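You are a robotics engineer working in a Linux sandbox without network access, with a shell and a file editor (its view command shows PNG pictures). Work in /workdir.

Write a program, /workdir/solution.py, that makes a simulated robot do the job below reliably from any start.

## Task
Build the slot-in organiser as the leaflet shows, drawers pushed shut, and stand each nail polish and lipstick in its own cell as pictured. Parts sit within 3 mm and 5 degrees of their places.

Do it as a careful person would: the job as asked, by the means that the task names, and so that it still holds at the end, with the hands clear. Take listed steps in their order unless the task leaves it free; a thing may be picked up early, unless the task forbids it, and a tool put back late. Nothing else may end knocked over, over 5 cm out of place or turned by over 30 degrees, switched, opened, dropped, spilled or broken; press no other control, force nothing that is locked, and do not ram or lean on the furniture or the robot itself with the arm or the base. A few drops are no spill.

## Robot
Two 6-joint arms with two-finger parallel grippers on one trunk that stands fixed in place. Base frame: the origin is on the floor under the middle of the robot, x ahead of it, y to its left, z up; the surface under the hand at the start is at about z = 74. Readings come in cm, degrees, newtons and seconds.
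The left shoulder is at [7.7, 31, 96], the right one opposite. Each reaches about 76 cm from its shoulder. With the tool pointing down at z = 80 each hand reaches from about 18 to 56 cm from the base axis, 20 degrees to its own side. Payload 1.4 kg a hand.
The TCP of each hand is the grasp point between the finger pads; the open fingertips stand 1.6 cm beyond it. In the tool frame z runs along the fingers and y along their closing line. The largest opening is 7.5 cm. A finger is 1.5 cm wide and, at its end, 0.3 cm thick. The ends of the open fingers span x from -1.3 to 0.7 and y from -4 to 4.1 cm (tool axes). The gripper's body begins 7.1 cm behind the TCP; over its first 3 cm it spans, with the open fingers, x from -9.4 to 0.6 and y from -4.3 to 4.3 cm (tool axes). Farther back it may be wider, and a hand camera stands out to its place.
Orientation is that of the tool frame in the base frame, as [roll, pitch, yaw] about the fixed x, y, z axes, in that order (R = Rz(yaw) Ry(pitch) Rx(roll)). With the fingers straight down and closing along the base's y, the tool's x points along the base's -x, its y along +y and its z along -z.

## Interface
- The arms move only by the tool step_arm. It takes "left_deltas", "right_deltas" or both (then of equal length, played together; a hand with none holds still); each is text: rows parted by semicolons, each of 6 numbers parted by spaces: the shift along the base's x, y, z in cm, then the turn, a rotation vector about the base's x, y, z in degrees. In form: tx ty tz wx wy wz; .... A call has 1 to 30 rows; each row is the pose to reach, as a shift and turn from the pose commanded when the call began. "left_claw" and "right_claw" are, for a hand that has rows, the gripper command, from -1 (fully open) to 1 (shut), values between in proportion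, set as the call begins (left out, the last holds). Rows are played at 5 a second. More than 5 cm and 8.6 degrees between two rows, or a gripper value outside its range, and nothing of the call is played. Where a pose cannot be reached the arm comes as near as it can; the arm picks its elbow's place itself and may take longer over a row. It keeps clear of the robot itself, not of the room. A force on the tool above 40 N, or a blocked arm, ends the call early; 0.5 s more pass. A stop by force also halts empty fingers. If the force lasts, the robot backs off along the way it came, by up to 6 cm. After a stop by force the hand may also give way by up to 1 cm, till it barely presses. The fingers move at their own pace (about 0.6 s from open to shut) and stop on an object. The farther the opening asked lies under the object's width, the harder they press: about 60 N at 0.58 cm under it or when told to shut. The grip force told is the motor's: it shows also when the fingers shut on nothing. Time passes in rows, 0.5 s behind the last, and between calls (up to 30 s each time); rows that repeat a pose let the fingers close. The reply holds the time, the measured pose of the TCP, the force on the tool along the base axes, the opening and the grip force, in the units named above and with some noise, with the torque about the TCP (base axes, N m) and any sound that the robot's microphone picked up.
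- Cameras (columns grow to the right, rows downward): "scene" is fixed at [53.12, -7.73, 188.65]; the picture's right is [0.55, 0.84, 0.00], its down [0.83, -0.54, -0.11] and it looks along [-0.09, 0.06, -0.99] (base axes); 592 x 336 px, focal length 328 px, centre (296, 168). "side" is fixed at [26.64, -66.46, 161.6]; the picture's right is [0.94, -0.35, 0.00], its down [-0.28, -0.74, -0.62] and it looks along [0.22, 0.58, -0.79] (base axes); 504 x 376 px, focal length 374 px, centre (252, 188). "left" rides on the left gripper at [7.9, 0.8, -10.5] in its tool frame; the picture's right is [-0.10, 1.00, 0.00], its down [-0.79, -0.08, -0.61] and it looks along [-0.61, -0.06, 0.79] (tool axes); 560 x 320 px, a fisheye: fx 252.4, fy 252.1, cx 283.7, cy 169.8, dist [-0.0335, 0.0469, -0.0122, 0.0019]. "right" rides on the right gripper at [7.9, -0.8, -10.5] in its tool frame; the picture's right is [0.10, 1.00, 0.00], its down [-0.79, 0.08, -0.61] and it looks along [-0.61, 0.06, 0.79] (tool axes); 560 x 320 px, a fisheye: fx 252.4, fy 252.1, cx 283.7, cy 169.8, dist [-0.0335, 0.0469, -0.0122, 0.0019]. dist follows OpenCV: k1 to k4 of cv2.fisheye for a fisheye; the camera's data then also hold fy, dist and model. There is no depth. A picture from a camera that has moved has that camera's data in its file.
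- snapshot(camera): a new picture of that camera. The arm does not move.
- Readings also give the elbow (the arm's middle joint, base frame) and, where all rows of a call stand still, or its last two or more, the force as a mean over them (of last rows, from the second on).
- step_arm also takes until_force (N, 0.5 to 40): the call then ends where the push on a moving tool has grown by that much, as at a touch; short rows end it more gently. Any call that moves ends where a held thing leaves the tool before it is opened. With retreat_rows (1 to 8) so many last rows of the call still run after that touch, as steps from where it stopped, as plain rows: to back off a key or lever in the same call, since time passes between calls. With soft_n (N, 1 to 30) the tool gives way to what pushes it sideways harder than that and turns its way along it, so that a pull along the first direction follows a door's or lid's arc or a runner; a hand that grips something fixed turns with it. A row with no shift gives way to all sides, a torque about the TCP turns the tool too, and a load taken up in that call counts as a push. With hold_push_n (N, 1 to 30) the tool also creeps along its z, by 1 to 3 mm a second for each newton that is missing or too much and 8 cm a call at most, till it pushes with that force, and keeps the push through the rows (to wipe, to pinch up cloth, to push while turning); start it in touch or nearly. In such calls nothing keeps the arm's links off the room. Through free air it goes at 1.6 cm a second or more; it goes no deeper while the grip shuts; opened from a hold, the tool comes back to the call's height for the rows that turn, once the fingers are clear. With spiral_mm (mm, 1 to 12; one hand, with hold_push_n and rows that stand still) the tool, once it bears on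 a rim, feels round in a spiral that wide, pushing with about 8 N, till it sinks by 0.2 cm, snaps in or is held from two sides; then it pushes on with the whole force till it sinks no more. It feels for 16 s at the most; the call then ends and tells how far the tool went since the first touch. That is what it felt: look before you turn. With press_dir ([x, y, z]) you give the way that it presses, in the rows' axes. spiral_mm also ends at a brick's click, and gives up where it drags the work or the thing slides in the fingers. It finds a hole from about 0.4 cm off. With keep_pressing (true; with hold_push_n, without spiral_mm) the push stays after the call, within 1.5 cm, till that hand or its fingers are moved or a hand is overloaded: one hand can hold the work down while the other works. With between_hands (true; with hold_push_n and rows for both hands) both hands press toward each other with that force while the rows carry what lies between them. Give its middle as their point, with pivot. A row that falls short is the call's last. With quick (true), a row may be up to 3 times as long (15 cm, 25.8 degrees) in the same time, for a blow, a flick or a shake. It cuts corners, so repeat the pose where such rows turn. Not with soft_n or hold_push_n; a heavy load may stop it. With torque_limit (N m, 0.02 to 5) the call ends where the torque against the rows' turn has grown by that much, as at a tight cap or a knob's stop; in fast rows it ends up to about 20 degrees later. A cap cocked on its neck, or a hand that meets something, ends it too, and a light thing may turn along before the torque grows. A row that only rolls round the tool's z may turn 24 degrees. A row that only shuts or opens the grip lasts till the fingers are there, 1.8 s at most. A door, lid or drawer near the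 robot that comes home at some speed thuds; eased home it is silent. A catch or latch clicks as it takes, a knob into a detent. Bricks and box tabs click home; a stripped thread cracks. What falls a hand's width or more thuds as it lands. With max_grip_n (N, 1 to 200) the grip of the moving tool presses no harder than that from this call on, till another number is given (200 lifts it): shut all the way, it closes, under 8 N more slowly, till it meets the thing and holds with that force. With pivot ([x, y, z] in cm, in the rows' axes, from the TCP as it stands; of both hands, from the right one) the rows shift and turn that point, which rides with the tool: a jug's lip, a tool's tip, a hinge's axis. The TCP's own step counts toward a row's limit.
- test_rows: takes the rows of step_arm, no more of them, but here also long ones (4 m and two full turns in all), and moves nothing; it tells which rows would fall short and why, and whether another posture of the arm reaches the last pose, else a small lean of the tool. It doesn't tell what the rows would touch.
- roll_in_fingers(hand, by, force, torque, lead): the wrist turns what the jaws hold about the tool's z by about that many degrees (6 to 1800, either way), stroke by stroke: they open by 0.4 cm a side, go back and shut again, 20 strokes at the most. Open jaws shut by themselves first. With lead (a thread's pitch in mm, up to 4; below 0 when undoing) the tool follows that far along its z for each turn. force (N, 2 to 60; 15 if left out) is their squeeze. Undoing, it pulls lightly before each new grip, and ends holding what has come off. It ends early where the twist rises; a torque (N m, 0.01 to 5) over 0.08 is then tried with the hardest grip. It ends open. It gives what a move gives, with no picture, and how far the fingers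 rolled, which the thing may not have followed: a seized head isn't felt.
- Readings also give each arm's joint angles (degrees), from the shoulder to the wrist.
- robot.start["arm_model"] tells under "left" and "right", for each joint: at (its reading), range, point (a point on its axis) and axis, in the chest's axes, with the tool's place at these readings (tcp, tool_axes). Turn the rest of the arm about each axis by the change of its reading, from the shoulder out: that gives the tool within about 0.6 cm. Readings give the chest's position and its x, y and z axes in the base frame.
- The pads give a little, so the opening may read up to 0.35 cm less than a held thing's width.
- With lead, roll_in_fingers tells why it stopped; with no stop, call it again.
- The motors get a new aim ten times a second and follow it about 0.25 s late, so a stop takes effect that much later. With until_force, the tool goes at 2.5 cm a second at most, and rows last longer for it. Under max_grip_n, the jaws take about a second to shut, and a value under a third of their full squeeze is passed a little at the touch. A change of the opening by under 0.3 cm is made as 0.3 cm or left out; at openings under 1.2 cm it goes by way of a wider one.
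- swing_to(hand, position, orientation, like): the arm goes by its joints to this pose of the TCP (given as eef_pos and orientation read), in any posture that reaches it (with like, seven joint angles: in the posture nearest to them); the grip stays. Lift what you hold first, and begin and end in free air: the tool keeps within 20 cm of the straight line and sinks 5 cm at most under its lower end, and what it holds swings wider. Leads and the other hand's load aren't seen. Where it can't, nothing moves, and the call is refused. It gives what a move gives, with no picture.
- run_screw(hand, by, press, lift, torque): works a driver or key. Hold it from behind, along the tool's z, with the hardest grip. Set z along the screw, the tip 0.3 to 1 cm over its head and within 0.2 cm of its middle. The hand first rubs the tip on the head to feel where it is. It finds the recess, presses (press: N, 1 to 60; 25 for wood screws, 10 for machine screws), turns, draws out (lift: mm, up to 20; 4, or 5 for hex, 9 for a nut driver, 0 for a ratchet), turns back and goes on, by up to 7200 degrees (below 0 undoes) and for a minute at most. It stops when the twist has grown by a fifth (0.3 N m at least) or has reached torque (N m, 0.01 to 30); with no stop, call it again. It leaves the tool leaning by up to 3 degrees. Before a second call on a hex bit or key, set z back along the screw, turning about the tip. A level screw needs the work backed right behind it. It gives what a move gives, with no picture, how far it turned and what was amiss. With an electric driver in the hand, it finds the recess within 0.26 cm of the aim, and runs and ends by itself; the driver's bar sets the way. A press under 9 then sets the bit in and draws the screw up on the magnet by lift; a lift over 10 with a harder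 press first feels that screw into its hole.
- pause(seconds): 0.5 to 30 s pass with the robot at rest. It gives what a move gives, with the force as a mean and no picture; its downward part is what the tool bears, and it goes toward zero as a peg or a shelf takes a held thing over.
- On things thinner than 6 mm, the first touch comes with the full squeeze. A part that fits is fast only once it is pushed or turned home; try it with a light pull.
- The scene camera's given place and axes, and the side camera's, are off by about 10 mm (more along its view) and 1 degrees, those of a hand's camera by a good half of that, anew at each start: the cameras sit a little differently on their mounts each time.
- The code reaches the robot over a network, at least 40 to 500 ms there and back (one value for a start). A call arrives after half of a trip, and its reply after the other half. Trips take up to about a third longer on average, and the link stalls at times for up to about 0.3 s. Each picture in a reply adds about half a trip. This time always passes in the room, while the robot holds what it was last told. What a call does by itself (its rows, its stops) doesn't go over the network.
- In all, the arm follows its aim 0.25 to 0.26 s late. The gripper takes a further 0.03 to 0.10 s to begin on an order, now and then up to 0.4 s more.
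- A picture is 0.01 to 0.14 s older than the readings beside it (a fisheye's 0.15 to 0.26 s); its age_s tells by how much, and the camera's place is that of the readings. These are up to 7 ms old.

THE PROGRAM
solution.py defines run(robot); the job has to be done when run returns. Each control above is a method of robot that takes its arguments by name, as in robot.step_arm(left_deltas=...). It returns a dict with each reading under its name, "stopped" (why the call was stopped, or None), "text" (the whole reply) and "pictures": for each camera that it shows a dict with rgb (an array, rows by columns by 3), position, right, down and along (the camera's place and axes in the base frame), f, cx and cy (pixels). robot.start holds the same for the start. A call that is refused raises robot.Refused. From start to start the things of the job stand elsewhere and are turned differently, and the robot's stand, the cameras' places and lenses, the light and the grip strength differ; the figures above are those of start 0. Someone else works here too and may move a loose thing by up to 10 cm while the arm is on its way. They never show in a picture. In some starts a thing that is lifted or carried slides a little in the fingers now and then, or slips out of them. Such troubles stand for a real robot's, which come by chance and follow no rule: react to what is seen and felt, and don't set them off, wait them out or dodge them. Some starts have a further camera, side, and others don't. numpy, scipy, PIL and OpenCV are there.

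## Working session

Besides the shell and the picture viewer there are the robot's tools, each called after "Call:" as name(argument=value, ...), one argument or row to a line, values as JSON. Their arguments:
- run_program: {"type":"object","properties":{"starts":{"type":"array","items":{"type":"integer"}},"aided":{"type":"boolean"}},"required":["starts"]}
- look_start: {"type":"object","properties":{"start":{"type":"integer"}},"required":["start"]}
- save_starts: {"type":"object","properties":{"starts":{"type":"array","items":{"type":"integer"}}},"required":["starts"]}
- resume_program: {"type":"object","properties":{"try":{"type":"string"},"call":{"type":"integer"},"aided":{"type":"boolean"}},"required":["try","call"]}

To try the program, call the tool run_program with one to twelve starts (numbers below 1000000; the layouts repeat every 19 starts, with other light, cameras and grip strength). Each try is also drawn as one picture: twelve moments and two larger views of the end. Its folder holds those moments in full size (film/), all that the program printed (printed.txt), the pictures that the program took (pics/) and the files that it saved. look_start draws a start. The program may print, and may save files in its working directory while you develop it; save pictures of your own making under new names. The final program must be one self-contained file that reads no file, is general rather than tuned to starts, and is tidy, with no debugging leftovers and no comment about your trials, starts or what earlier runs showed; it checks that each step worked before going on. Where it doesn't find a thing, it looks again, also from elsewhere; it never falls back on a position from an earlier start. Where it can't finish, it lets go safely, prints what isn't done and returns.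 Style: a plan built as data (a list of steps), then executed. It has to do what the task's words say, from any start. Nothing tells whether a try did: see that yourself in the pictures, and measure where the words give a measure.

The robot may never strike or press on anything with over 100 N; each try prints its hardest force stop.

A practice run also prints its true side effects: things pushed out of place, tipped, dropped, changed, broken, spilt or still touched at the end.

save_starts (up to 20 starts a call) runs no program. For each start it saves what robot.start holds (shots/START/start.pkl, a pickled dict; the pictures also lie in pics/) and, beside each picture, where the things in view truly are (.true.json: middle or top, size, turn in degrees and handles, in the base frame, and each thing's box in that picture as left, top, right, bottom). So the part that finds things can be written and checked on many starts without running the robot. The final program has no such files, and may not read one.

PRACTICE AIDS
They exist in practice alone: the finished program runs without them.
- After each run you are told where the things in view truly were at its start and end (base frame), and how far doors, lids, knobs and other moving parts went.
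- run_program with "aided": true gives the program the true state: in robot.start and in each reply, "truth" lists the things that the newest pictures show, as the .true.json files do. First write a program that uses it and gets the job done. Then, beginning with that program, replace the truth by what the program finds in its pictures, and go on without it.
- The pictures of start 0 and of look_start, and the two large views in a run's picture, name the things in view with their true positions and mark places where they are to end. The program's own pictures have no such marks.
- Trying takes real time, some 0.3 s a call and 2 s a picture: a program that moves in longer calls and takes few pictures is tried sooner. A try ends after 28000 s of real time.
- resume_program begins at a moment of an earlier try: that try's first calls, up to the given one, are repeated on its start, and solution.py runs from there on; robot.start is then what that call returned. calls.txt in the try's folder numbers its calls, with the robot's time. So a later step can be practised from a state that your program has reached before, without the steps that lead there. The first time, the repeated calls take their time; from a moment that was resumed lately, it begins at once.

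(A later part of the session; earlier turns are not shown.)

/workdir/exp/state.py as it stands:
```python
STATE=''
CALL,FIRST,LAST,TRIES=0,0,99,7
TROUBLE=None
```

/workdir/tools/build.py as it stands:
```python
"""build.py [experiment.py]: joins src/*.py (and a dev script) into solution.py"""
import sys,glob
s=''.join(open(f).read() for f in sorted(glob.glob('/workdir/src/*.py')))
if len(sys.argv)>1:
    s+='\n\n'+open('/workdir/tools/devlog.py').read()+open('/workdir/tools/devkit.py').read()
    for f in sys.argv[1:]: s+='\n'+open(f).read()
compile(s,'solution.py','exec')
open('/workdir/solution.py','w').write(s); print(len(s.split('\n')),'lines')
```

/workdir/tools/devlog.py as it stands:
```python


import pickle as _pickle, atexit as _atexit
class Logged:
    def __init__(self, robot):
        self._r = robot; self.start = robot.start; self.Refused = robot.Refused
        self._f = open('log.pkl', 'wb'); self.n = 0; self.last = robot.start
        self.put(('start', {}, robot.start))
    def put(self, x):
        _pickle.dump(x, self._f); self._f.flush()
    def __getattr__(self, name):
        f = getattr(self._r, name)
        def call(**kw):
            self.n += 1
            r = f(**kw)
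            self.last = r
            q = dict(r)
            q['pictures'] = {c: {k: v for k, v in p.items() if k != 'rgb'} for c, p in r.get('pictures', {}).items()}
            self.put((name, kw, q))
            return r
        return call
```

```bash
cd /workdir && cat src/82_handling.py src/88_recover.py src/90_plan.py
```

```text
# ----------------------------------------------------------------------------------------------
# Taking, dragging and setting down
# ----------------------------------------------------------------------------------------------

LIFTED = [[shift(z=2), np.eye(4)]]


class Lost(Failed):
    """A thing is not where it was taken to be."""

    def __init__(self, thing):
        super().__init__(f"the {thing.name} is not where it was")
        self.thing = thing


def company(world, *things):
    """These things, what carries them, and their neighbours."""
    group = list(things) + world.near(things[-1].centre, 7)
    for thing in group:
        if isinstance(thing.on, Thing):
            group.append(thing.on)
    return list(dict.fromkeys(group))


def behold(world, arms, *things):
    """Looks at things and their neighbours; the things have to show."""
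    sight = world.look(arms, company(world, *things)).adopt()
    for thing in reversed(things):
        if not sight.sure(thing, pieces=8):
            raise Lost(thing)
    return sight


def hover(world, arm, thing, at):
    """Brings a hand to a pose given in a thing's axes, by sight."""
    for _ in range(3):
        if arm.slack(arm.reading(thing.T @ at)) < 0:
            raise NoWay(f"the {thing.name} is just out of reach")
        world.glide(arm, [thing.T @ at])
        behold(world, [arm], thing)
        if apart(arm.T, thing.T @ at)[0] < 0.6:
            break


def reach_for(world, arm, thing, grip, push=(0, 0, 0), shut=0.0):
    """Brings the open fingers round a thing, to a grip given in its axes, and shuts them. Gives the hand's pose
    before they shut."""
    ways, up = thing.ways, thing.T[2, :3]
    top = (corners(thing.shape.hull) @ up).max()
    if thing.shape is RACK:
        top = TRAY_FLOOR + (3 if world["middle divider"].on is thing else RAIL)
    closing = unit(grip[:3, 1] - up * (grip[:3, 1] @ up))
    back = unit(closing * (grip[:3, 2] @ closing) - grip[:3, 2])
    depth = (top - apply(grip, TIP * UP) @ up + 0.5) / (back @ up) + 0.3
    make_room(world, arm, [thing.T @ grip])
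    approach(world, arm, shift(z=1.5) @ thing.T @ pose((depth + 2.5) * back) @ grip)
    thing.spread = np.maximum(thing.spread, STANDING * (thing.on is None))
    behold(world, [arm], thing)
    world.grip(arm, ways.opening)
    for aside in (0, 0.2, -0.2):
        hover(world, arm, thing, pose(depth * back + aside * closing) @ grip)
        poses = [thing.T @ pose(far * back + aside * closing) @ grip for far in (depth - 0.6, 0)]
        world.move(arm, poses, 0.6, push=push, spot=TIP * UP)
        before = arm.T
        if arm.read[2, 3] - arm.aim[2, 3] < 0.45:
            world.grip(arm, shut)
            if -0.35 < arm.opening - ways.width < 0.35 + 0.8 * abs(grip[:3, 1] @ up):
                return before
            world.grip(arm, ways.opening)
        world.move(arm, [pose(thing.T[:3, :3] @ back * depth) @ arm.T])
        thing.spread = np.maximum(thing.spread, LEANING * (thing.on is world["rack"]))
    thing.missed.append(grip)
    raise Failed(f"the fingers did not shut on the {thing.name}")


def pick(world, thing, hold):
    """Takes a thing and draws it clear of what it stood on or in."""
    arm, ways, seated = hold.arm, thing.ways, thing.rides_on(world["base"])
    grip = hold.take @ ways.taken[hold.index, hold.slant]
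    miss = offset(thing.T @ grip, reach_for(world, arm, thing, grip)) * (1, 0, 1, 0, 1, 0)
    thing.put(arm, inv(ways.held[hold.index] @ step(miss)), IN_HAND, pose(ways.points[hold.index]))
    arm.holds = thing
    if seated:
        withdraw(world, arm)
    else:
        world.move(arm, [pose(0.9 * ((UP if thing.toppled else thing.T[:3, 2]) + UP)) @ arm.T], 0.5)


def slipped(arm):
    """Whether what a hand is taken to hold has left its fingers."""
    return arm.holds is not None and arm.opening < arm.holds.ways.width / 2


def seat_of(world, thing):
    parent, at = PLACES[thing.name]
    return world[parent].T @ at


def way_out(thing):
    return np.array([0, -1.0, 0]) if thing.shape is DRAWER else UP


def withdraw(world, arm):
    """Draws a held part straight out of its place, to where its strokes begin."""
    thing, seat = arm.holds, seat_of(world, arm.holds)
    back = np.abs(way_out(thing)) * (variants(thing.shape)[0][0].at - inv(seat) @ thing.T)[:3, 3]
    world.move(arm, [pose(seat[:3, :3] @ back) @ arm.T], 0.5)


def let_go(world, arm, on, at, spread):
    """Opens the fingers round what they hold, which now rests at a pose on something, and draws them back."""
    thing, ways, arm.holds = arm.holds, arm.holds.ways, None
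    thing.put(on, at, spread)
    world.grip(arm, ways.width + 1.2)
    world.move(arm, [drawn_back(arm.T)], 0.8)


def drawn_back(T):
    return shift(z=0.7) @ T @ shift(z=-3.3)


def parking_spots(world, thing):
    """Free places for a part to stand on the table or on the tray, the best first, with their costs."""
    low, high = thing.shape.hull[:, :2] + np.array([[-1], [1]]) * (3 if thing.toppled else 0.9)
    radius = min(2.5, (high - low).min() / 2)
    marks = [np.linspace(a + radius, b - radius, math.ceil((b - a - 2 * radius) / 4 - 1e-6) + 1) for a, b in zip(low, high)]
    feet = np.array([(x, y, 1, radius) for x, y in itertools.product(*marks)])
    yaws = [0] if isinstance(thing.shape, Round) else range(0, 360, 30)
    spots = np.array([flat(x, y, z, yaw) for x in range(26, 66, 2) for y in range(-70, 70, 2)
                      for z in [world.floor((x, y, TABLE))] for yaw in yaws])
    balls, tray = np.vstack([moved(T, feet) for T in spots]), world["tray"]
    gaps = [gaps_to_boxes(balls, other.T, other.shape.hull[None]) for other in world.known() + world.fixtures
            if other not in (thing, tray) and not other.held]
    gaps += [cKDTree(world.kept_free[:, :3]).query(balls[:, :3])[0] - radius - 1, world.on_table(balls) - 3.5]
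    inside = (tray.shape.hull[1, :2] - np.abs(apply(inv(tray.T), balls[:, :3])[:, :2])).min(1)
    gaps += [4 * (np.where(balls[:, 2] > TABLE + 1.25, inside, -inside) - radius)]
    gap = np.min(gaps, 0).reshape(len(spots), -1).min(1)
    spots, gap = spots[gap > 1], gap[gap > 1]
    costs = 6 / gap + 0.04 * np.linalg.norm(spots[:, :3, 3] - thing.centre, axis=1)
    best = np.argsort(costs)[:1500]
    return spots[best], costs[best]


def bring_to(world, thing, spots, costs):
    """Stands a part at the cheapest of some places that a grasp serves; tells whether there was one."""
    ways = thing.ways
    if thing.held:
        poses = spots[:, None] @ ways.turns @ inv(thing.at)
        now = crowding(world, strain(thing.on, poses, 2), poses, ways.width + 1.2, [thing])
        spots, now = spots @ ways.turns[now.argmin(1)], now.min(1)
    else:
        now = np.min([(giving(arm, ways, spots, LIFTED).min(1) + taking(arm, ways, thing.T).min((0, 2)) + ways.costs).min(1)
                      for arm in world.arms], 0)
    for T in spots[np.argsort(costs + now)[:min(8, np.isfinite(costs + now).sum())]]:
        hold = None if thing.held else choose(world, thing, T, LIFTED)
        if hold:
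            pick(world, thing, hold)
        if thing.held:
            set_down(world, thing.on, T @ hold.give if hold else T)
            return True
    return False


def onward(world, ways, spots, goals, course):
    """The costs of carrying a part on from each of some places."""
    return np.min([(giving(arm, ways, spots, LIFTED).min(1) + giving(arm, ways, goals, course).min(-2) + ways.costs).min(1)
                   for arm in world.arms], 0)


def park(world, thing):
    """Stands a part at a free place from which it can be taken to where it belongs. A bottle that lies with its top
    end hemmed in is first laid down in the open."""
    goal = world.site @ place_on_base(thing.name)
    for _ in range(2):
        spots, costs = parking_spots(world, thing)
        later = onward(world, GRASPS[thing.shape], spots, goal, stations(thing.shape))
        later = np.minimum(later, 12 + 0.2 * np.linalg.norm(spots[:, :3, 3] - goal[:3, 3], axis=1))
        if bring_to(world, thing, spots, costs + later):
            return
        if not thing.toppled:
            break
        spots, costs = np.repeat(spots[:60], 12, 0), np.repeat(costs[:60], 12)
        laid = spots @ np.array([turn(z=30 * k) for k in range(len(spots))]) @ lying(thing)
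        if not bring_to(world, thing, laid, costs + onward(world, thing.ways, laid, spots, LIFTED)):
            break
    raise Failed(f"no free place for the {thing.name}")


def set_down(world, arm, T):
    thing = arm.holds
    approach(world, arm, shift(z=2) @ T @ inv(thing.at))
    world.look([arm], company(world, thing)).adopt()
    world.move(arm, [shift(z=0.4) @ T @ inv(thing.at)], 0.6)
    world.move(arm, [T @ inv(thing.at)], 0.15, push=-1.5 * UP)
    world.relax(arm)
    let_go(world, arm, None, levelled(thing.T, T, thing.middle), ROUGH / 2)
    behold(world, [arm], thing)


def in_the_way(world, balls, margin=1.0):
    return [thing for thing in world.small() if gaps_to_boxes(balls, thing.T, thing.shape.hull[None]).min() < margin]


def clear(world, balls, but=()):
    """Parks the bottles and drawers that stand among some balls."""
    kept, world.kept_free = world.kept_free, np.vstack([world.kept_free, balls])
    try:
        for thing in in_the_way(world, balls):
            if thing not in but:
                park(world, thing)
    finally:
        world.kept_free = kept


def glide_path(start, goal, via=None, long_way=False):
    """Poses on the table from one to another: straight, or by a point at which all the turning is done."""
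    angle = wrap(yaw_of(goal) - yaw_of(start))
    angle -= long_way * math.copysign(360, angle)
    marks = [np.r_[start[:2, 3], 0], np.r_[goal[:2, 3], angle]]
    if via is not None:
        marks[1:1] = [np.r_[via, 0], np.r_[via, angle]]
    rows = [marks[0]]
    for a, b in zip(marks, marks[1:]):
        rows += list(np.linspace(a, b, math.ceil(np.linalg.norm((b - a) / (2.5, 2.5, 12))) + 1)[1:])
    return np.array([flat(x, y, TABLE, yaw_of(start) + yaw) for x, y, yaw in rows])


def drags(world, thing, path, crowded):
    """The cheapest series of grips that drag a thing along a path: their cost, and for each the arm, the grip and
    the poses."""
    ways, but = GRASPS[thing.shape], [thing, world["middle divider"]] + world.small()
    grips = ways.taken.reshape(-1, 4, 4)
    fixed = (ways.costs[:, None] + ways.slant_costs).ravel() + shyness(thing, grips)
    poses = path[:, None] @ grips
    costs = np.array([strain(arm, poses, 1.5) + fixed for arm in world.arms])
    if crowded:
        costs[costs > np.sort(costs, axis=2)[:, :, 150:151]] = np.inf
        costs = np.array([crowding(world, each, shift(z=0.9) @ poses, ways.opening, but) for each in costs])
    plans = {len(path) - 1: (0.0, [])}
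    for first in reversed(range(len(path) - 1)):
        worst, plans[first] = np.maximum.accumulate(costs[:, first:], axis=1), (np.inf, [])
        for last in range(first + 1, len(path)):
            side, k = np.unravel_index(np.argmin(worst[:, last - first]), worst[:, 0].shape)
            cost = 3 + worst[side, last - first, k] + plans[last][0]
            if cost < plans[first][0]:
                plans[first] = (cost, [(world.arms[side], grips[k], path[first:last + 1])] + plans[last][1])
    return plans[0]


def drag(world, thing, arm, grip, path, pull):
    """Pinches a lip or a rail of a thing and slides it along a path, pulling with so many newtons."""
    riders = [other for other in world.small() if world.floor(other.centre) > TABLE and thing.shape is RACK
              and (np.abs(apply(inv(thing.T), other.centre)[:2]) < thing.shape.hull[1, :2]).all()]
    swept = [moved(T, thing.balls) for T in path]
    hand = np.vstack([moved(T @ grip @ shift(z=-back), hand_balls(OPEN / 2)) for T in path for back in (0, 3)])
    first = len(hand) // len(path)
    clear(world, np.vstack(swept + [hand]), but=set(riders) - set(in_the_way(world, hand[:first], 0.5)))
    riders = [other for other in riders if other.T[2, 3] > TABLE + 0.25]
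    press, shut = (3.5, GRASPS[RACK].width - 0.22) if thing.shape is RACK else (1.0, 0.0)
    reach_for(world, arm, thing, grip, push=-press * UP, shut=shut)
    before, held = thing.T, inv(arm.T) @ thing.T
    way = pull * unit(path[-1][:3, 3] - path[0][:3, 3])
    try:
        world.move(arm, [T @ inv(held) for T in path[1:]], 0.9, 3.5, push=way - press * UP, spot=TIP * UP)
    finally:
        now = arm.T @ held
        thing.put(None, flat(*now[:2, 3], TABLE, yaw_of(now)), ROUGH / 2)
        for other in riders:
            other.put(None, thing.T @ inv(before) @ other.T, ROUGH / 2)
        world.relax(arm)
        world.grip(arm, GRASPS[thing.shape].opening)
        world.move(arm, [arm.within_reach(shift(z=1.5) @ arm.T @ shift(z=-4))])
    behold(world, [arm], thing)


# ----------------------------------------------------------------------------------------------
# Getting over troubles
# ----------------------------------------------------------------------------------------------


def let_fall(world, arm):
    """Notes where a part that has slipped out of a hand may have landed. Tells whether that is its place."""
    thing, arm.holds = arm.holds, None
    parent, at = PLACES[thing.name]
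    turned = min(thing.ways.turns, key=lambda T: apart(seat_of(world, thing) @ T, thing.T)[1])
    miss = offset(seat_of(world, thing) @ turned, thing.T)
    if np.linalg.norm(miss[:2]) < 1 and miss[2] < 4.5 and np.linalg.norm(miss[3:]) < 10:
        thing.unchecked = at @ turned
        thing.put(world[parent], thing.unchecked, LET_GO)
        return True
    thing.put(None, flat(*thing.centre[:2], world.floor(thing.centre), yaw_of(thing.T)), ROUGH)
    return False


def seek(world, thing):
    """Finds a thing anew that is not where it was taken to be."""
    if thing.on is world["rack"]:
        thing.put(thing.on, shift(*RAILS[thing.name][1:], TRAY_FLOOR), LEANING)
    while isinstance(thing.on, Thing):
        thing = thing.on
    if thing.held:
        thing.spread = 1.5 * IN_HAND
    else:
        thing.upset = isinstance(thing.shape, Round)
        locate(world, thing)


def regroup(world, step, trouble, count):
    """Frees the hands after a step has failed so many times, and brings what is known of the room up to date."""
    for arm in filter(slipped, world.arms):
        thing = arm.holds
        if not let_fall(world, arm):
            world.lost.append(thing)
    if isinstance(trouble, Lost) and trouble.thing not in world.lost:
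        world.lost.append(trouble.thing)
    for arm in sorted(world.arms, key=lambda each: -world.gaps(each.laden(each.T)).min()):
        crowded = between_arms(world, arm, [arm.T])[0] < ARMS_APART
        if arm.adrift:
            if not arm.holds:
                world.grip(arm, min(OPEN, arm.opening + 1.2))
            if not crowded:
                world.back_off(arm)
        if not isinstance(trouble, Lost) and not resting(arm):
            world.look([arm], [arm.holds] * bool(arm.holds) + world.near(arm.T[:3, 3])).adopt()
        if not arm.holds and (crowded or count > 2):
            rest(world, arm)
    for arm in world.arms:
        if arm.adrift:
            world.back_off(arm)
        if arm.holds and arm.holds.name not in step.things:
            park(world, arm.holds)
    while world.lost:
        seek(world, world.lost[-1])
        world.lost.pop()


def give_up(world):
    """Sets down what the hands hold, puts the rack back and takes the hands clear, as far as each can be done."""
    chores = [(park, arm.holds) for arm in world.arms if arm.holds]
    chores += [(put_back, world["rack"])] * (world.site is not None) + [(rest, arm) for arm in world.arms]
    for chore, subject in chores:
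        try:
            chore(world, subject)
        except Failed as trouble:
            print(f"Also not done: {trouble}.")


# ----------------------------------------------------------------------------------------------
# The plan
# ----------------------------------------------------------------------------------------------

Step = collections.namedtuple("Step", "words action things")
PLAN = [Step("find the parts", survey, []),
        Step("choose where to build", choose_site, []),
        Step("set the base there", set_base, ["base"]),
        Step("draw the rack near", draw_near, ["rack"]),
        *[Step(f"slot in the {name}", fit_in, [name]) for name in ("back panel", "left side", "right side", "deck")],
        *[Step(words.format(name), action, [name]) for name in DRAWERS
          for words, action in (("slide in the {}", fit_in), ("push the {} shut", push_shut))],
        *[Step(f"slot in the {place} divider", fit_in, [place + " divider"]) for place in ("long", "left", "right", "middle")],
        Step("put the rack back", put_back, ["rack"]),
        *[Step(f"stand the {name} in its cell", fit_in, [name]) for name in POLISHES + LIPSTICKS],
        Step("take the hands clear", stand_back, [])]
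ATTEMPTS = 8


def carry_out(world, step):
    """Does one step; after a trouble it takes stock and tries again."""
    trouble = None
    for count in range(ATTEMPTS):
        try:
            if trouble:
                regroup(world, step, trouble, count)
            return step.action(world, *map(world.things.get, step.things))
        except Failed as error:
            trouble = error
    raise trouble


def run(robot):
    world = World(robot)
    for index, step in enumerate(PLAN):
        try:
            carry_out(world, step)
        except Exception as trouble:
            print(f"Stopped: {trouble}. Not done: " + "; ".join(step.words for step in PLAN[index:]) + ".")
            return give_up(world)
    print("The organiser is built and filled.")
```

```bash
cd /workdir && cat src/85_steps.py
```

```text
# ----------------------------------------------------------------------------------------------
# The steps of the job
# ----------------------------------------------------------------------------------------------

# Room for the organiser, and in front of it for the drawers to go in.
WORK_ROOM = np.array([(x, y, 2, 3.0) for x in np.linspace(-10, 10, 7) for y in np.linspace(-15, 5, 7)])


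KNOB = (0, -5.2, 2.0)

# How far the lower corners of a part may be seen from their places: along x and y, and upward.
LEEWAY = {**{shape: (0.35, 0.4, 0.3) for shape in (BACK, SIDE, DECK, LONG, SHORT)}, DRAWER: (0.6, 1, 0.6),
          **{SHAPES[name]: (0.26, 0.26, 0.6) for name in POLISHES + LIPSTICKS}}


def carrying(world, racks, sites, course_of, margin):
    """The cost of carrying the remaining parts to their places, for each place of the rack and of the organiser."""
    costs = np.zeros((len(racks), len(sites)))
    for name in ["deck", *RAILS, *DRAWERS]:
        thing, by_arm = world[name], []
        if thing.rides_on(world["base"]):
            continue
        starts = racks @ thing.at if thing.on is world["rack"] else thing.T[None]
        for arm in world.arms:
            take = taking(arm, thing.ways, starts, margin).min((1, 3)) + thing.ways.costs
            give = giving(arm, thing.ways, sites @ place_on_base(name), course_of(thing.shape), margin).min(1)
            by_arm.append(((np.minimum(take, 10) if name in DRAWERS else take)[:, None] + give).min(-1))
        costs += np.minimum(*by_arm) / 2
    return costs


def free_sites(world, racks):
    """Places for the organiser beside the trays, with their costs; a base that carries parts stays where it is."""
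    base = world["base"]
    if any(thing.on is base for thing in world.known()):
        return base.T[None], np.zeros(1)
    sites = np.array([base.T] + [flat(x, y, TABLE, yaw) for x in np.arange(33, 52, 1.5) for y in range(-28, 13, 2)
                                 for yaw in range(-135, -44, 15)])
    rim = np.array([(x, y, 0.5, 0.1) for x in np.linspace(-10.7, 10.7, 7) for y in np.linspace(-5.8, 5.8, 4)])
    points = np.array([moved(T, rim) for T in sites])
    blocks = [(T, RACK.hull) for T in racks[[1, -1]]] + [(other.T, other.shape.hull) for other in world.trays() + world.fixtures]
    gap = np.min([gaps_to_boxes(points.reshape(-1, 4), T, hull[None]).reshape(len(sites), -1).min(1) for T, hull in blocks], 0)
    free = (gap > 1.5) & (world.on_table(points).min(1) > 1.5) & (sites[:, 0, 1] > 0.6)
    return sites[free], 4 / gap[free] + [0.7 * len(in_the_way(world, moved(T, WORK_ROOM))) for T in sites[free]]


def choose_site(world):
    """Decides where the organiser is to stand and how far the rack is to be drawn near, so that every part can be
    carried straight to its place."""
    rack = world["rack"]
    racks = np.array([rack.T] + [world.rack_home @ shift(y=-pull) for pull in np.arange(0, 18, 1.5)])
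    racks = racks[world.on_table(racks[:, :3, 3]) > 6]
    pulls = np.array([apart(rack.T, T)[0] for T in racks])
    sites, costs = free_sites(world, racks)
    costs = costs + np.where(pulls > 0.1, 2 + 0.2 * pulls, 0)[:, None]
    for margin in (AMPLE, (AMPLE + SPARE) / 2, SPARE):
        best = np.argsort((costs + carrying(world, racks, sites, stations, margin)).min(0))[:40]
        total = costs[:, best] + carrying(world, racks, sites[best], courses, margin)
        if np.isfinite(total).any():
            near, site = np.unravel_index(np.argmin(total), total.shape)
            world.site, world.rack_near = sites[best[site]], racks[near]
            swept = [moved(T, rack.balls) for T in racks[:max(near, 1) + 1]]
            world.kept_free = np.vstack([moved(world.site, WORK_ROOM)] + swept)
            return
    raise Failed("there is no place for the organiser that the hands can reach")


def slide(world, thing, goal, pull, within, vias=(None,)):
    """Drags a thing over the table till it is within so many cm and degrees of a goal."""
    fixed = [thing] + world.small() + [other for other in world.known() if other.on is thing]
    fixed += world.fixtures * (thing.shape is RACK)
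    for _ in range(5):
        if (np.array(apart(thing.T, goal)) < within).all():
            return
        paths = [glide_path(thing.T, goal, via, long_way) for via in vias for long_way in (False, True)[:len(vias)]]
        rooms = [world.room(shift(z=0.2) @ path, thing.balls + (0, 0, 0.5, 0), fixed) for path in paths]
        ranked = [(drags(world, thing, path, False)[0] + 0.1 * len(path) + 0.7 * len(in_the_way(
            world, np.vstack([moved(T, thing.balls) for T in path]))), k)
                  for k, (path, room) in enumerate(zip(paths, rooms)) if room.min() > min(0.6, room[0] - 0.2, room[-1] - 0.2)]
        plans = (drags(world, thing, paths[k], True) for _, k in sorted(ranked)[:6])
        plan = next((plan for cost, plan in plans if np.isfinite(cost)), None)
        if not plan:
            raise Failed(f"the {thing.name} cannot be dragged to its place")
        drag(world, thing, *plan[0], pull)
    raise Failed(f"the {thing.name} does not follow the hand")


def set_base(world, base):
    """Drags the base to the site, and clears the room round it."""
    x, y = world.site[:2, 3]
    vias = [None, base.T[:2, 3]] + [(x + dx, y + dy) for dx in (0, 3, 7) for dy in (-5, 0, 5)]
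    slide(world, base, world.site, 2.0, (1.3, 5), vias)
    world.site = base.T
    clear(world, moved(base.T, WORK_ROOM))


def draw_near(world, rack):
    slide(world, rack, world.rack_near, 5.5, (1.3, 6))


def put_back(world, rack):
    far = apart(rack.T, world.rack_home)[0]
    if far > 3:
        slide(world, rack, blend(world.rack_home, rack.T, 1.5 / far), 5.5, (1.5, 10))


def fetch(world, thing):
    """Takes a thing in a grasp that also serves at its place; what hinders that is moved first."""
    for _ in range(5):
        if thing.toppled:
            park(world, thing)
        if thing.held:
            return
        carry = functools.partial(choose, world, thing, seat_of(world, thing), courses(thing.shape))
        hold = carry() or thing not in world.small() and carry(margin=BARELY)
        if hold:
            return pick(world, thing, hold)
        hold, ways = carry(but=world.small()), thing.ways
        if hold:
            poses = [thing.T @ hold.take @ ways.taken[hold.index, hold.slant],
                     seat_of(world, thing) @ hold.give @ ways.held[hold.index]]
            clear(world, np.vstack([moved(T, hand_balls(ways.opening)) for T in poses]), but=[thing])
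        elif thing in world.small():
            park(world, thing)
        else:
            choose_site(world)
            set_base(world, world["base"])
            draw_near(world, world["rack"])
    raise Failed(f"the {thing.name} cannot be carried to its place")


def best_strokes(world, arm, thing):
    """The strokes and the turn of the held part that suit the arm and leave the most room."""
    ways, seat, choices = thing.ways, seat_of(world, thing), []
    for strokes, turned in itertools.product(variants(thing.shape), ways.turns):
        poses = np.array([seat @ stroke.at @ turned @ inv(thing.at) for stroke in strokes])
        cost = crowding(world, 3 * strain(arm, poses, margin=BARELY), poses, ways.width + 1.2, [thing]).max()
        lever = np.linalg.norm(apply(turned, thing.pivot[:3, 3])[:2] - np.array(strokes[2].spot)[:2])
        choices.append((cost + 0.05 * lever, strokes, turned))
    choices = sorted((choice for choice in choices if np.isfinite(choice[0])), key=lambda choice: choice[0])
    if not choices:
        park(world, thing)
        raise Failed(f"the {thing.name} was held in a way that does not reach its place")
    choices = [choice for choice in choices if np.allclose(choice[2], choices[0][2])]
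    thing.attempts += 1
    return choices[(thing.attempts - 1) % len(choices)][1:]


def work_in(world, arm, seat, turned, stroke):
    """Plays one stroke."""
    thing, shake, push = arm.holds, np.array(stroke.shake, float), np.array(stroke.push, float)
    to_tool = turned @ inv(thing.at)
    start = inv(seat) @ arm.true(arm.aim) @ inv(to_tool)
    rows = np.arange(1, stroke.rows + 1)
    lead = stroke.rows if not shake.any() else max(4, stroke.rows // 2)
    swings = shake * np.sin(2 * math.pi * rows[:, None] / (11, 9, 5, 5, 6, 12)) * ramp(stroke.rows - rows, 0, 2)[:, None]
    poses = [blend(start, stroke.at, min(1, row / lead)) @ about(stroke.spot, swing[3:]) @ pose(swing[:3])
             for row, swing in zip(rows, swings)]
    nudges = min(0.8, 0.5 * np.linalg.norm(push)) * unit(np.diff(swings[:, :3], axis=0, prepend=0).round(3))
    world.play(arm, [arm.reading(seat @ T @ to_tool) for T in poses], seat[:3, :3] @ push,
               apply(inv(to_tool), stroke.spot), rest=1, nudges=nudges @ seat[:3, :3].T)
    spot = apply(inv(seat) @ thing.T @ inv(turned), stroke.spot)
    lag, leeway = apply(stroke.at, stroke.spot) - spot, 1.0 + np.linalg.norm(arm.sent[:3, 3] - arm.aim[:3, 3] - arm.trim)
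    if spot[2] > stroke.under or np.linalg.norm(lag) > leeway or (lag * np.sign(push)).max() > 0.9:
        raise Failed(f"the {thing.name} did not slip in")


def broadside(world, thing):
    """The direction from which a flat part shows best in its place."""
    return seat_of(world, thing)[:3, 1] if thing.name in RAILS else None


def watch(world, arm, thing, spare):
    """Brings the other hand's camera to bear on the held part and its place, if there is room for it."""
    other, across = world.other(arm), broadside(world, thing)
    points = np.vstack([top_points(thing), apply(seat_of(world, thing), corners(thing.shape.hull)[1::2] + 0.1 * UP)])
    try:
        return [arm, look_from(world, [other], points, far=24, height=40, across=across, spare=spare)]
    except NoWay:
        return [arm]


def misfit(thing, T):
    """How far a part is from a pose, in units of its leeway. A bottle gets more of it with each attempt."""
    feet, leeway = corners(thing.shape.hull)[::2], np.array(LEEWAY[thing.shape])
    if isinstance(thing.shape, Round):
        feet, leeway = np.zeros((1, 3)), leeway + 0.12 * max(0, thing.attempts - 2) * (1 - UP)
    miss = apply(inv(T) @ thing.T, feet) - feet
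    return (np.c_[np.abs(miss[:, :2]), miss[:, 2]] / leeway).max()


def confirm(world, eyes, thing):
    """Makes sure that a part which was let go sits in its place; looks again from elsewhere before it tells
    otherwise."""
    base, parent, at, trouble = world["base"], thing.on, thing.unchecked, Lost(thing)
    for height in [None] * bool(eyes) + [55, 35]:
        if height:
            eyes = [look_from(world, world.arms, top_points(thing), height=height, across=broadside(world, thing))]
        base.spread = np.maximum(base.spread, STANDING)
        thing.spread = STANDING if isinstance(thing.shape, Round) else LET_GO
        if world.look(eyes, company(world, thing, parent)).adopt().sure(thing, 10):
            trouble = Failed(f"the {thing.name} does not sit in its place") if misfit(thing, parent.T @ at) > 1 else None
            if not trouble:
                break
    thing.unchecked = None
    if trouble:
        raise trouble
    thing.put(parent, thing.at if isinstance(thing.shape, Round) else at, SEATED)


def line_up(world, eyes, thing, at):
    """Brings a held part to a pose over its place, by sight."""
    for _ in range(3):
        world.glide(thing.on, [seat_of(world, thing) @ at @ inv(thing.at)], 0.6, 2)
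        behold(world, eyes, thing, world[PLACES[thing.name][0]])
        miss = offset(seat_of(world, thing) @ at, thing.T)
        if np.linalg.norm(miss[:3] * (1, 1, 0.6)) < 0.25 and np.linalg.norm(miss[3:]) < 1.5:
            break


def centre_bottle(world, eyes, thing, turned, strokes):
    """Looks at a held bottle that stands on the floor of its cell, and sets it down anew till it is in the middle."""
    arm, bias = thing.on, np.zeros(3)
    for count in range(4):
        for stroke in strokes if count else ():
            work_in(world, arm, seat_of(world, thing) @ pose(bias), turned, stroke)
        world.relax(arm)
        felt = offset(seat_of(world, thing), thing.T)[:3]
        thing.at, thing.spread = inv(arm.T) @ shift(z=-felt[2]) @ thing.T, ON_FLOOR
        if not world.look(eyes, company(world, thing, world["deck"])).adopt().sure(world["deck"]):
            raise Lost(world["deck"])
        if np.linalg.norm(offset(seat_of(world, thing), thing.T)[:2]) < 0.14 + 0.02 * count:
            return
        bias -= 0.7 * felt * (1, 1, 0)


def resting_at(thing, parent, at):
    """The pose on another part at which a part will rest that is let go near a pose on it."""
    now = inv(parent.T) @ thing.T
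    return levelled(now, at, np.zeros(3)) if isinstance(thing.shape, Round) else now


def fit_in(world, thing):
    """Fetches a part, works it into its place and lets go of it there."""
    parent, base = world[PLACES[thing.name][0]], world["base"]
    if thing.unchecked is not None:
        return confirm(world, [], thing)
    fetch(world, thing)
    arm = thing.on
    strokes, turned = best_strokes(world, arm, thing)
    first, last = (seat_of(world, thing) @ strokes[k].at @ turned @ inv(thing.at) for k in (0, -1))
    make_room(world, arm, [first, last])
    approach(world, arm, shift(z=0.4 + way_out(thing)[2]) @ first)
    eyes, at = watch(world, arm, thing, [first, last, drawn_back(last)]), PLACES[thing.name][1] @ strokes[-1].at @ turned
    base.spread = np.maximum(base.spread, STANDING)
    behold(world, eyes, thing, parent)
    line_up(world, eyes, thing, strokes[0].at @ turned)
    try:
        for stroke in strokes[1:]:
            work_in(world, arm, seat_of(world, thing), turned, stroke)
        base.spread = np.maximum(base.spread, STANDING)
        if isinstance(thing.shape, Round):
            centre_bottle(world, eyes, thing, turned, strokes[1:])
        elif world.look(eyes, company(world, thing, parent)).adopt().sure(parent):
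            world.relax(arm)
        else:
            raise Lost(parent)
        if misfit(thing, parent.T @ at) > 1:
            raise Failed(f"the {thing.name} did not go home")
    except Failed:
        if not slipped(arm):
            thing.spread = IN_HAND
            world.relax(arm)
            withdraw(world, arm)
        raise
    thing.unchecked = at
    let_go(world, arm, parent, resting_at(thing, parent, at), LET_GO)
    confirm(world, eyes, thing)


def stand_back(world):
    for arm in world.arms:
        rest(world, arm)


def push_shut(world, drawer):
    """Pushes a drawer home by its knob, with the tips of the shut fingers."""
    base, ways = world["base"], []
    for arm, yaw, lean, slant in itertools.product(world.arms, (0, 180), range(-30, 31, 10), (22, 28, 34)):
        tips = grasp(KNOB, yaw, lean, -slant if yaw else slant)
        poses = np.array([drawer.T @ shift(y=-1.5) @ tips, seat_of(world, drawer) @ tips])
        cost = crowding(world, strain(arm, poses, 3), poses, 0.0, [drawer]).max()
        ways.append((cost + (lean / 18) ** 2 + 0.03 * apart(arm.T, poses[0])[0] + 0.01 * apart(arm.T, poses[0])[1], arm, tips))
    cost, arm, tips = min(ways, key=lambda way: way[0])
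    if not np.isfinite(cost):
        raise Failed(f"the knob of the {drawer.name} is out of reach")
    make_room(world, arm, [drawer.T @ shift(y=-2.5) @ tips, seat_of(world, drawer) @ tips])
    approach(world, arm, drawer.T @ shift(0, -2.5, 4) @ tips)
    base.spread, drawer.spread = np.maximum(base.spread, STANDING), RUNNING
    behold(world, [arm], base)
    world.grip(arm, 0)
    for push in (0.5, 1.2, 2.0):
        world.glide(arm, [drawer.T @ shift(y=-1.2) @ tips])
        world.look([arm], company(world, base, drawer)).adopt()
        seat = seat_of(world, drawer)
        world.move(arm, [seat @ shift(y=0.15) @ tips], 0.3, rest=4, push=push * seat[:3, 1], spot=TIP * UP)
        drawer.at, base.spread = PLACES[drawer.name][1], np.maximum(base.spread, STANDING)
        try:
            behold(world, [arm], base)
        finally:
            gap = max(0.0, -offset(seat_of(world, drawer), arm.T @ inv(tips))[1])
            world.move(arm, [seat @ shift(0, -2.5 - gap, 1) @ tips], 0.6)
        drawer.put(base, PLACES[drawer.name][1] @ shift(y=-gap), SEATED)
        if gap < 0.15:
            return rest(world, arm)
    raise Failed(f"the {drawer.name} does not shut")
```

```bash
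cd /workdir && cat exp/go.py && cat tools/go.py && cat tools/st.py && cat tools/rl.py && grep -l "left the" runs/*/printed.txt | head -20
```

```text
_regroup0=regroup
def regroup(w,step,trouble,count=1):
    print('F',NOW[0],*NOW[1].things,'c%d'%w.robot.n,str(trouble)[:70]); dev('FAILED',trouble); mark(w,'f%d_%d'%(NOW[0],NOW[2])); NOW[2]+=1
    dev('##',NOW[0],NOW[1].action.__name__,*NOW[1].things,NOW[2])
    return _regroup0(w,step,trouble,count)
NOW=[0,None,0]
def run(robot):
    import traceback
    global ATTEMPTS
    robot=Logged(robot); ATTEMPTS=TRIES
    if STATE: robot.n=CALL; w=undump(robot,STATE)
    else: w=World(robot)
    for k,s in list(enumerate(PLAN))[FIRST:LAST]:
        NOW[:]=k,s,0; dev('##',k,s.action.__name__,*s.things,0)
        try:
            if k==FIRST and TROUBLE: regroup(w,s,Lost(w[TROUBLE]) if TROUBLE in w.things else Failed(TROUBLE))
            carry_out(w,s)
        except Failed as e: print('GAVE UP',k,e); dev('FAILED',e); mark(w,'end'); return
        except Exception: print(traceback.format_exc()[-700:]); mark(w,'end'); return
        mark(w,str(k+1))
    print('done to',LAST)
"""go.py LAST TRIES [run_dir tag] : dev build that runs PLAN[tag:LAST]"""
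import os,sys,subprocess,re
last,tries=int(sys.argv[1]),int(sys.argv[2]); call,state,first=0,'',0
if len(sys.argv)>3:
    call,state=open('/workdir/runs/%s/state_%s.txt'%(sys.argv[3],sys.argv[4])).read().split('\n'); t=sys.argv[4]
    first=1 if t=='survey' else int(re.findall(r'\d+',t)[0])
open('/workdir/exp/state.py','w').write('STATE=%r\nCALL,FIRST,LAST,TRIES=%s,%d,%d,%d\nTROUBLE=%r\n'%(state,call,first,last,tries,os.environ.get('TROUBLE')))
subprocess.run(['python3','/workdir/tools/build.py','/workdir/exp/state.py','/workdir/exp/go.py']+sys.argv[5:]); print('call',call)
"""helpers to load a dumped state"""
import sys,os,glob
sys.path.insert(0,'/workdir/tools'); os.makedirs('/tmp/st',exist_ok=True); os.chdir('/tmp/st')
for _f in sorted(glob.glob('/workdir/src/*.py'))+['/workdir/tools/devlog.py','/workdir/tools/devkit.py']: exec(compile(open(_f).read(),_f,'exec'))
class Rb: n=0; last={}
def state(run,tag): return undump(Rb(),open('/workdir/runs/'+run+'/state_%s.txt'%tag).read().split('\n')[1])
from rl import load,picfiles,getpic
def pics(run,*ns):
    D='/workdir/runs/'+run; L=load(D); F=picfiles(D,L); out={}
    for n in ns: out[L[n][1]['camera']]=Picture(getpic(D,L,n,F))
    return out
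def relook(w,run,ns,things):
    P=pics(run,*ns); d={}
    for cam,p in P.items():
        a=getattr(w,cam); p.balance(np.median(w.tints[cam],0)); a.read=p.T@inv(a.given_mount); d[a]=p
    return Sight(w,d,things)
def show(s): print(' '.join('%s%s'%(a.name[0],f(offset(a.T,s.nodes[a].T))) for a in s.views),'|',' '.join('%s %.2f/%d'%(short(x.name),*s.alone[x]) for x in s.things if s.alone[x][1]>3))
import pickle,cv2,json,numpy as np
def load(D):
    out=[];f=open(D+'/log.pkl','rb')
    while True:
        try: out.append(pickle.load(f))
        except EOFError: break
    return out
def picdata(D,n,cam):
    d=json.load(open(f'{D}/pics/{n:03d}_{cam}.json')); d['rgb']=cv2.imread(f'{D}/pics/{n:03d}_{cam}.png')[:,:,::-1]
    return d
def plot(series,out,W=1500,h=170):
    ims=[]
    cols=[(200,0,0),(0,0,220),(0,150,0),(0,140,200),(150,0,150)]
    for name,ys in series:
        im=np.full((h,W,3),255,np.uint8); lo=min(np.nanmin(y) for y in ys); hi=max(np.nanmax(y) for y in ys)+1e-9
        if lo<0<hi: cv2.line(im,(0,int(h-8-(0-lo)/(hi-lo)*(h-16))),(W,int(h-8-(0-lo)/(hi-lo)*(h-16))),(200,200,200))
        for y,c in zip(ys,cols):
            pts=np.c_[np.linspace(60,W-10,len(y)),h-8-(np.array(y)-lo)/(hi-lo)*(h-16)].astype(np.int32)
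            cv2.polylines(im,[pts],False,c,1,cv2.LINE_AA)
            for p in pts: cv2.circle(im,tuple(int(x) for x in p),2,c,-1)
        cv2.putText(im,'%.2f'%hi,(2,14),0,.45,(0,0,0));cv2.putText(im,'%.2f'%lo,(2,h-4),0,.45,(0,0,0));cv2.putText(im,name,(2,h//2),0,.5,(0,0,0)); im[-1]=0
        ims.append(im)
    cv2.imwrite(out,np.vstack(ims))
import glob,os
def picfiles(D,L=None):
    L=L or load(D)
    fs=sorted((f for f in glob.glob(D+'/pics/*.png') if not os.path.basename(f).startswith('000_')),key=lambda f:int(os.path.basename(f).split('_')[0]))
    ns=[n for n,(name,kw,r) in enumerate(L) if name=='snapshot']
    return dict(zip(ns,fs[len(fs)-len(ns):] if len(fs)>=len(ns) else fs))
def getpic(D,L,n,files=None):
    files=files or picfiles(D,L)
    cam=L[n][1]['camera']; d=dict(L[n][2]['pictures'][cam]); d['rgb']=cv2.imread(files[n])[:,:,::-1]
    return d
def reading(L,n):
    while 'time_s' not in L[n][2]: n-=1
    return L[n][2]
runs/013_start0/printed.txt
runs/014_start0/printed.txt
runs/023_start12/printed.txt
runs/024_start1/printed.txt
runs/024_start12/printed.txt
runs/024_start14/printed.txt
runs/024_start18/printed.txt
runs/026_start12/printed.txt
runs/027_start32/printed.txt
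runs/027_start35/printed.txt
runs/029_start41/printed.txt
runs/029_start42/printed.txt
runs/029_start44/printed.txt
runs/029_start48/printed.txt
```

```bash
cd /workdir && cat tools/devkit.py && cat tools/build.py tools/log.sh
```

```text
np.set_printoptions(precision=2,suppress=True,linewidth=190)
import time as _time, base64 as _b64, zlib as _zlib
_log=open('dev.txt','w')
def dev(*a):
    print(*a,file=_log,flush=True)
def overlay(fit,view,sc=2):
    im=cv2.resize(np.clip(view.what.rgb,0,255).astype(np.uint8)[:,:,::-1],None,fx=sc,fy=sc,interpolation=cv2.INTER_CUBIC)
    for e in fit.edges:
        if e.view is not view: continue
        d,s=e.nearest(0.8); px=view.what.project(apply(inv(view.T)@e.body.T,e.p))
        for q,dd,ss in zip(px,d,s):
            cv2.circle(im,tuple(np.rint(((q+.5)*sc-.5)*16).astype(int).tolist()),14,(0,200,0) if abs(dd)<1 and ss>.2 else (0,0,255),-1,cv2.LINE_AA,4)
    return im[::-1,::-1].copy() if view.what.fisheye else im
def short(n): return ''.join(x[:3] for x in n.split())
def f(v,p=2): return '['+' '.join('%.*f'%(p if i<3 else 1,x) for i,x in enumerate(np.ravel(v)))+']'
_fit0=Sight.fit
def _fit(self):
    t=_time.process_time(); _fit0(self); t=_time.process_time()-t; n=self.world.robot.n
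    try:
        cv2.imwrite('L%04d%s.jpg'%(n,'w'*(self.wider>1)),np.vstack([overlay(self.last,v) for v in self.views.values()]),[1,85])
    except Exception as e: dev('overlay',e)
    dev('  L%d%s %.1fs'%(n,'w'*(self.wider>1),t),' '.join('%s%s'%(a.name[0],f(offset(a.T,self.nodes[a].T))) for a in self.views),'|',' '.join('%s %.2f/%d'%(short(x.name),*self.alone[x]) for x in self.things if self.alone[x][1]>3),
        *[' grip'+f(offset(x.at,inv(self.nodes[x.on].T)@self.nodes[x].T)) for x in self.things if isinstance(x.on,Arm)])
    tr=truth_list(self.world.robot.last); out=[]
    for x in self.things[:2]:
        c=apply(self.nodes[x].T,x.middle); key=x.name.split()[-1].replace('side','side panel') if 'back' not in x.name else 'back'
        cand=[t for t in tr if key in t['name'] and 'centre' in t]
        if cand:
            t=min(cand,key=lambda t:np.linalg.norm(c-t['centre'])); T=self.nodes[x].T
            out.append('%s err%s yaw %.1f/%.0f tilt %.1f/%s'%(short(x.name),f(c-t['centre']),yaw_of(T),t.get('yaw',0),tilt_of(T),t.get('tilt')))
    if out: dev('     truth',' '.join(out))
    return self
Sight.fit=_fit
_work0=work_in
def work_in(world,arm,seat,turned,stroke):
    x=arm.holds
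    try: _work0(world,arm,seat,turned,stroke)
    finally:
        P=inv(seat)@x.T@inv(turned); dev('   stroke spot',f(apply(P,stroke.spot)-stroke.spot),'want',f(apply(stroke.at,stroke.spot)-stroke.spot),'rot',f(rotvec(P[:3,:3]),1),'want',f(rotvec(stroke.at[:3,:3]),1))
def truth_list(r):
    t=r.get('truth',[]); return t['things'] if isinstance(t,dict) else t
_send0=World._send
def _send(self,a,rows,claw):
    try: _send0(self,a,rows,claw)
    finally:
        r=self.robot.last
        extra=[l[:110] for l in r['text'].split('\n') if l and not l.startswith(('time_s','left_','right_','chest','left joints','right joints'))]
        dev('    c%d t%.0f %s n%d at%s off%s F%s w%.2f/%.0f'%(self.robot.n,r['time_s'],a.name[0],len(rows),f(a.read[:3,3],1),f(np.r_[a.read[:3,3]-a.aim[:3,3],rotvec(a.read[:3,:3]@a.aim[:3,:3].T)]),f(a.force,0),a.opening,a.squeeze),*extra)
World._send=_send
_find0=Search.find
def _find(self,thing,*a,**k):
    r=_find0(self,thing,*a,**k); dev('  find',thing.name,r and '%.2f %s yaw %.0f tilt %.0f'%(r[0],f(r[1][:3,3],1),yaw_of(r[1]),tilt_of(r[1]))); return r
Search.find=_find
_facing0=Search.facing
def _facing(self,thing,T):
    r=_facing0(self,thing,T); dev('  facing',thing.name,'%.0f %.2f'%(yaw_of(T),r)); return r
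Search.facing=_facing
def dump(w):
    nm=lambda x:x and x.name
    d=dict(things={x.name:{k:(nm(v) if k=='on' else v) for k,v in x.__dict__.items() if k not in('shape','balls','weight','middle')} for x in w.things.values()},
       arms={a.name:{k:(nm(v) if k=='holds' else v) for k,v in a.__dict__.items() if k!='lens'} for a in w.arms},
       fx=[(x.shape.boxes,x.at) for x in w.fixtures],rest={k:v for k,v in w.__dict__.items() if k not in('robot','left','right','arms','things','fixtures','lost')},lost=[x.name for x in w.lost])
    return _b64.b64encode(_zlib.compress(_pickle.dumps(d))).decode()
WALL=66.
def undump(robot,s):
    d=_pickle.loads(_zlib.decompress(_b64.b64decode(s))); w=World.__new__(World); w.robot=robot; w.__dict__.update(d['rest'])
    w.things={n:Thing(n,sh) for n,sh in SHAPES.items()}; w.left,w.right=w.arms=[Arm.__new__(Arm),Arm.__new__(Arm)]
    by={**w.things,'left':w.left,'right':w.right,None:None}
    for n,v in d['things'].items(): w.things[n].__dict__.update(v,on=by[v['on']])
    for n,v in d['arms'].items(): by[n].__dict__.update(v,holds=by[v['holds']]); by[n].__dict__.setdefault('wall',WALL if n=='left' else WALL-160)
    for a in w.arms:
        if 'error' in a.__dict__: a.looks,a.errors,a.adrift=a.seen_at[None],a.__dict__.pop('error')[None],False
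    w.lost=[w.things[n] for n in d.get('lost',[])]
    w.fixtures=[]
    for h,T in d['fx']: w.fixtures.append(Thing('fixture',Solid('white',list(np.reshape(h,(-1,2,3))),spacing=9))); w.fixtures[-1].put(None,T,np.zeros(6))
    return w
def mark(w,tag):
    open('state_%s.txt'%tag,'w').write('%d\n%s'%(w.robot.n,dump(w))); dev('== %s call %d cpu %.0f'%(tag,w.robot.n,_time.process_time()))

_misfit0=misfit
def misfit(thing,T):
    r=_misfit0(thing,T); dev('   misfit %.2f'%r,f(offset(T,thing.T))); return r
_learn0=Arm.learn
def _learn(self,true,cov):
    far=apart(self.seen_at,self.read); e=self.error(self.read); _learn0(self,true,cov)
    print(self.name[0],*np.r_[far,self.solve(self.read)[0],self.errors[-1],self.errors[-1]-e].round(2),file=_errs,flush=True)
Arm.learn=_learn; _errs=open('errs.txt','w')
"""build.py [experiment.py]: joins src/*.py (and a dev script) into solution.py"""
import sys,glob
s=''.join(open(f).read() for f in sorted(glob.glob('/workdir/src/*.py')))
if len(sys.argv)>1:
    s+='\n\n'+open('/workdir/tools/devlog.py').read()+open('/workdir/tools/devkit.py').read()
    for f in sys.argv[1:]: s+='\n'+open(f).read()
compile(s,'solution.py','exec')
open('/workdir/solution.py','w').write(s); print(len(s.split('\n')),'lines')
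#!/bin/bash
# log.sh run step [all] : the dev log of one step, without plain moves unless asked
d=/workdir/runs/$1
awk -v s="$2" '/^## /{on=($2==s)} on' $d/dev.txt | if [ -n "$3" ]; then cat; else grep -v '^    c[0-9]* .*/[0-9]*$'; fi | sed 's/ | \(\([a-z]* [0-9.]*\/[0-9]* *\)\{1,3\}\)\([a-z]* [0-9.]*\/[0-9]* *\)*/ | \1/' | cut -c1-200
```

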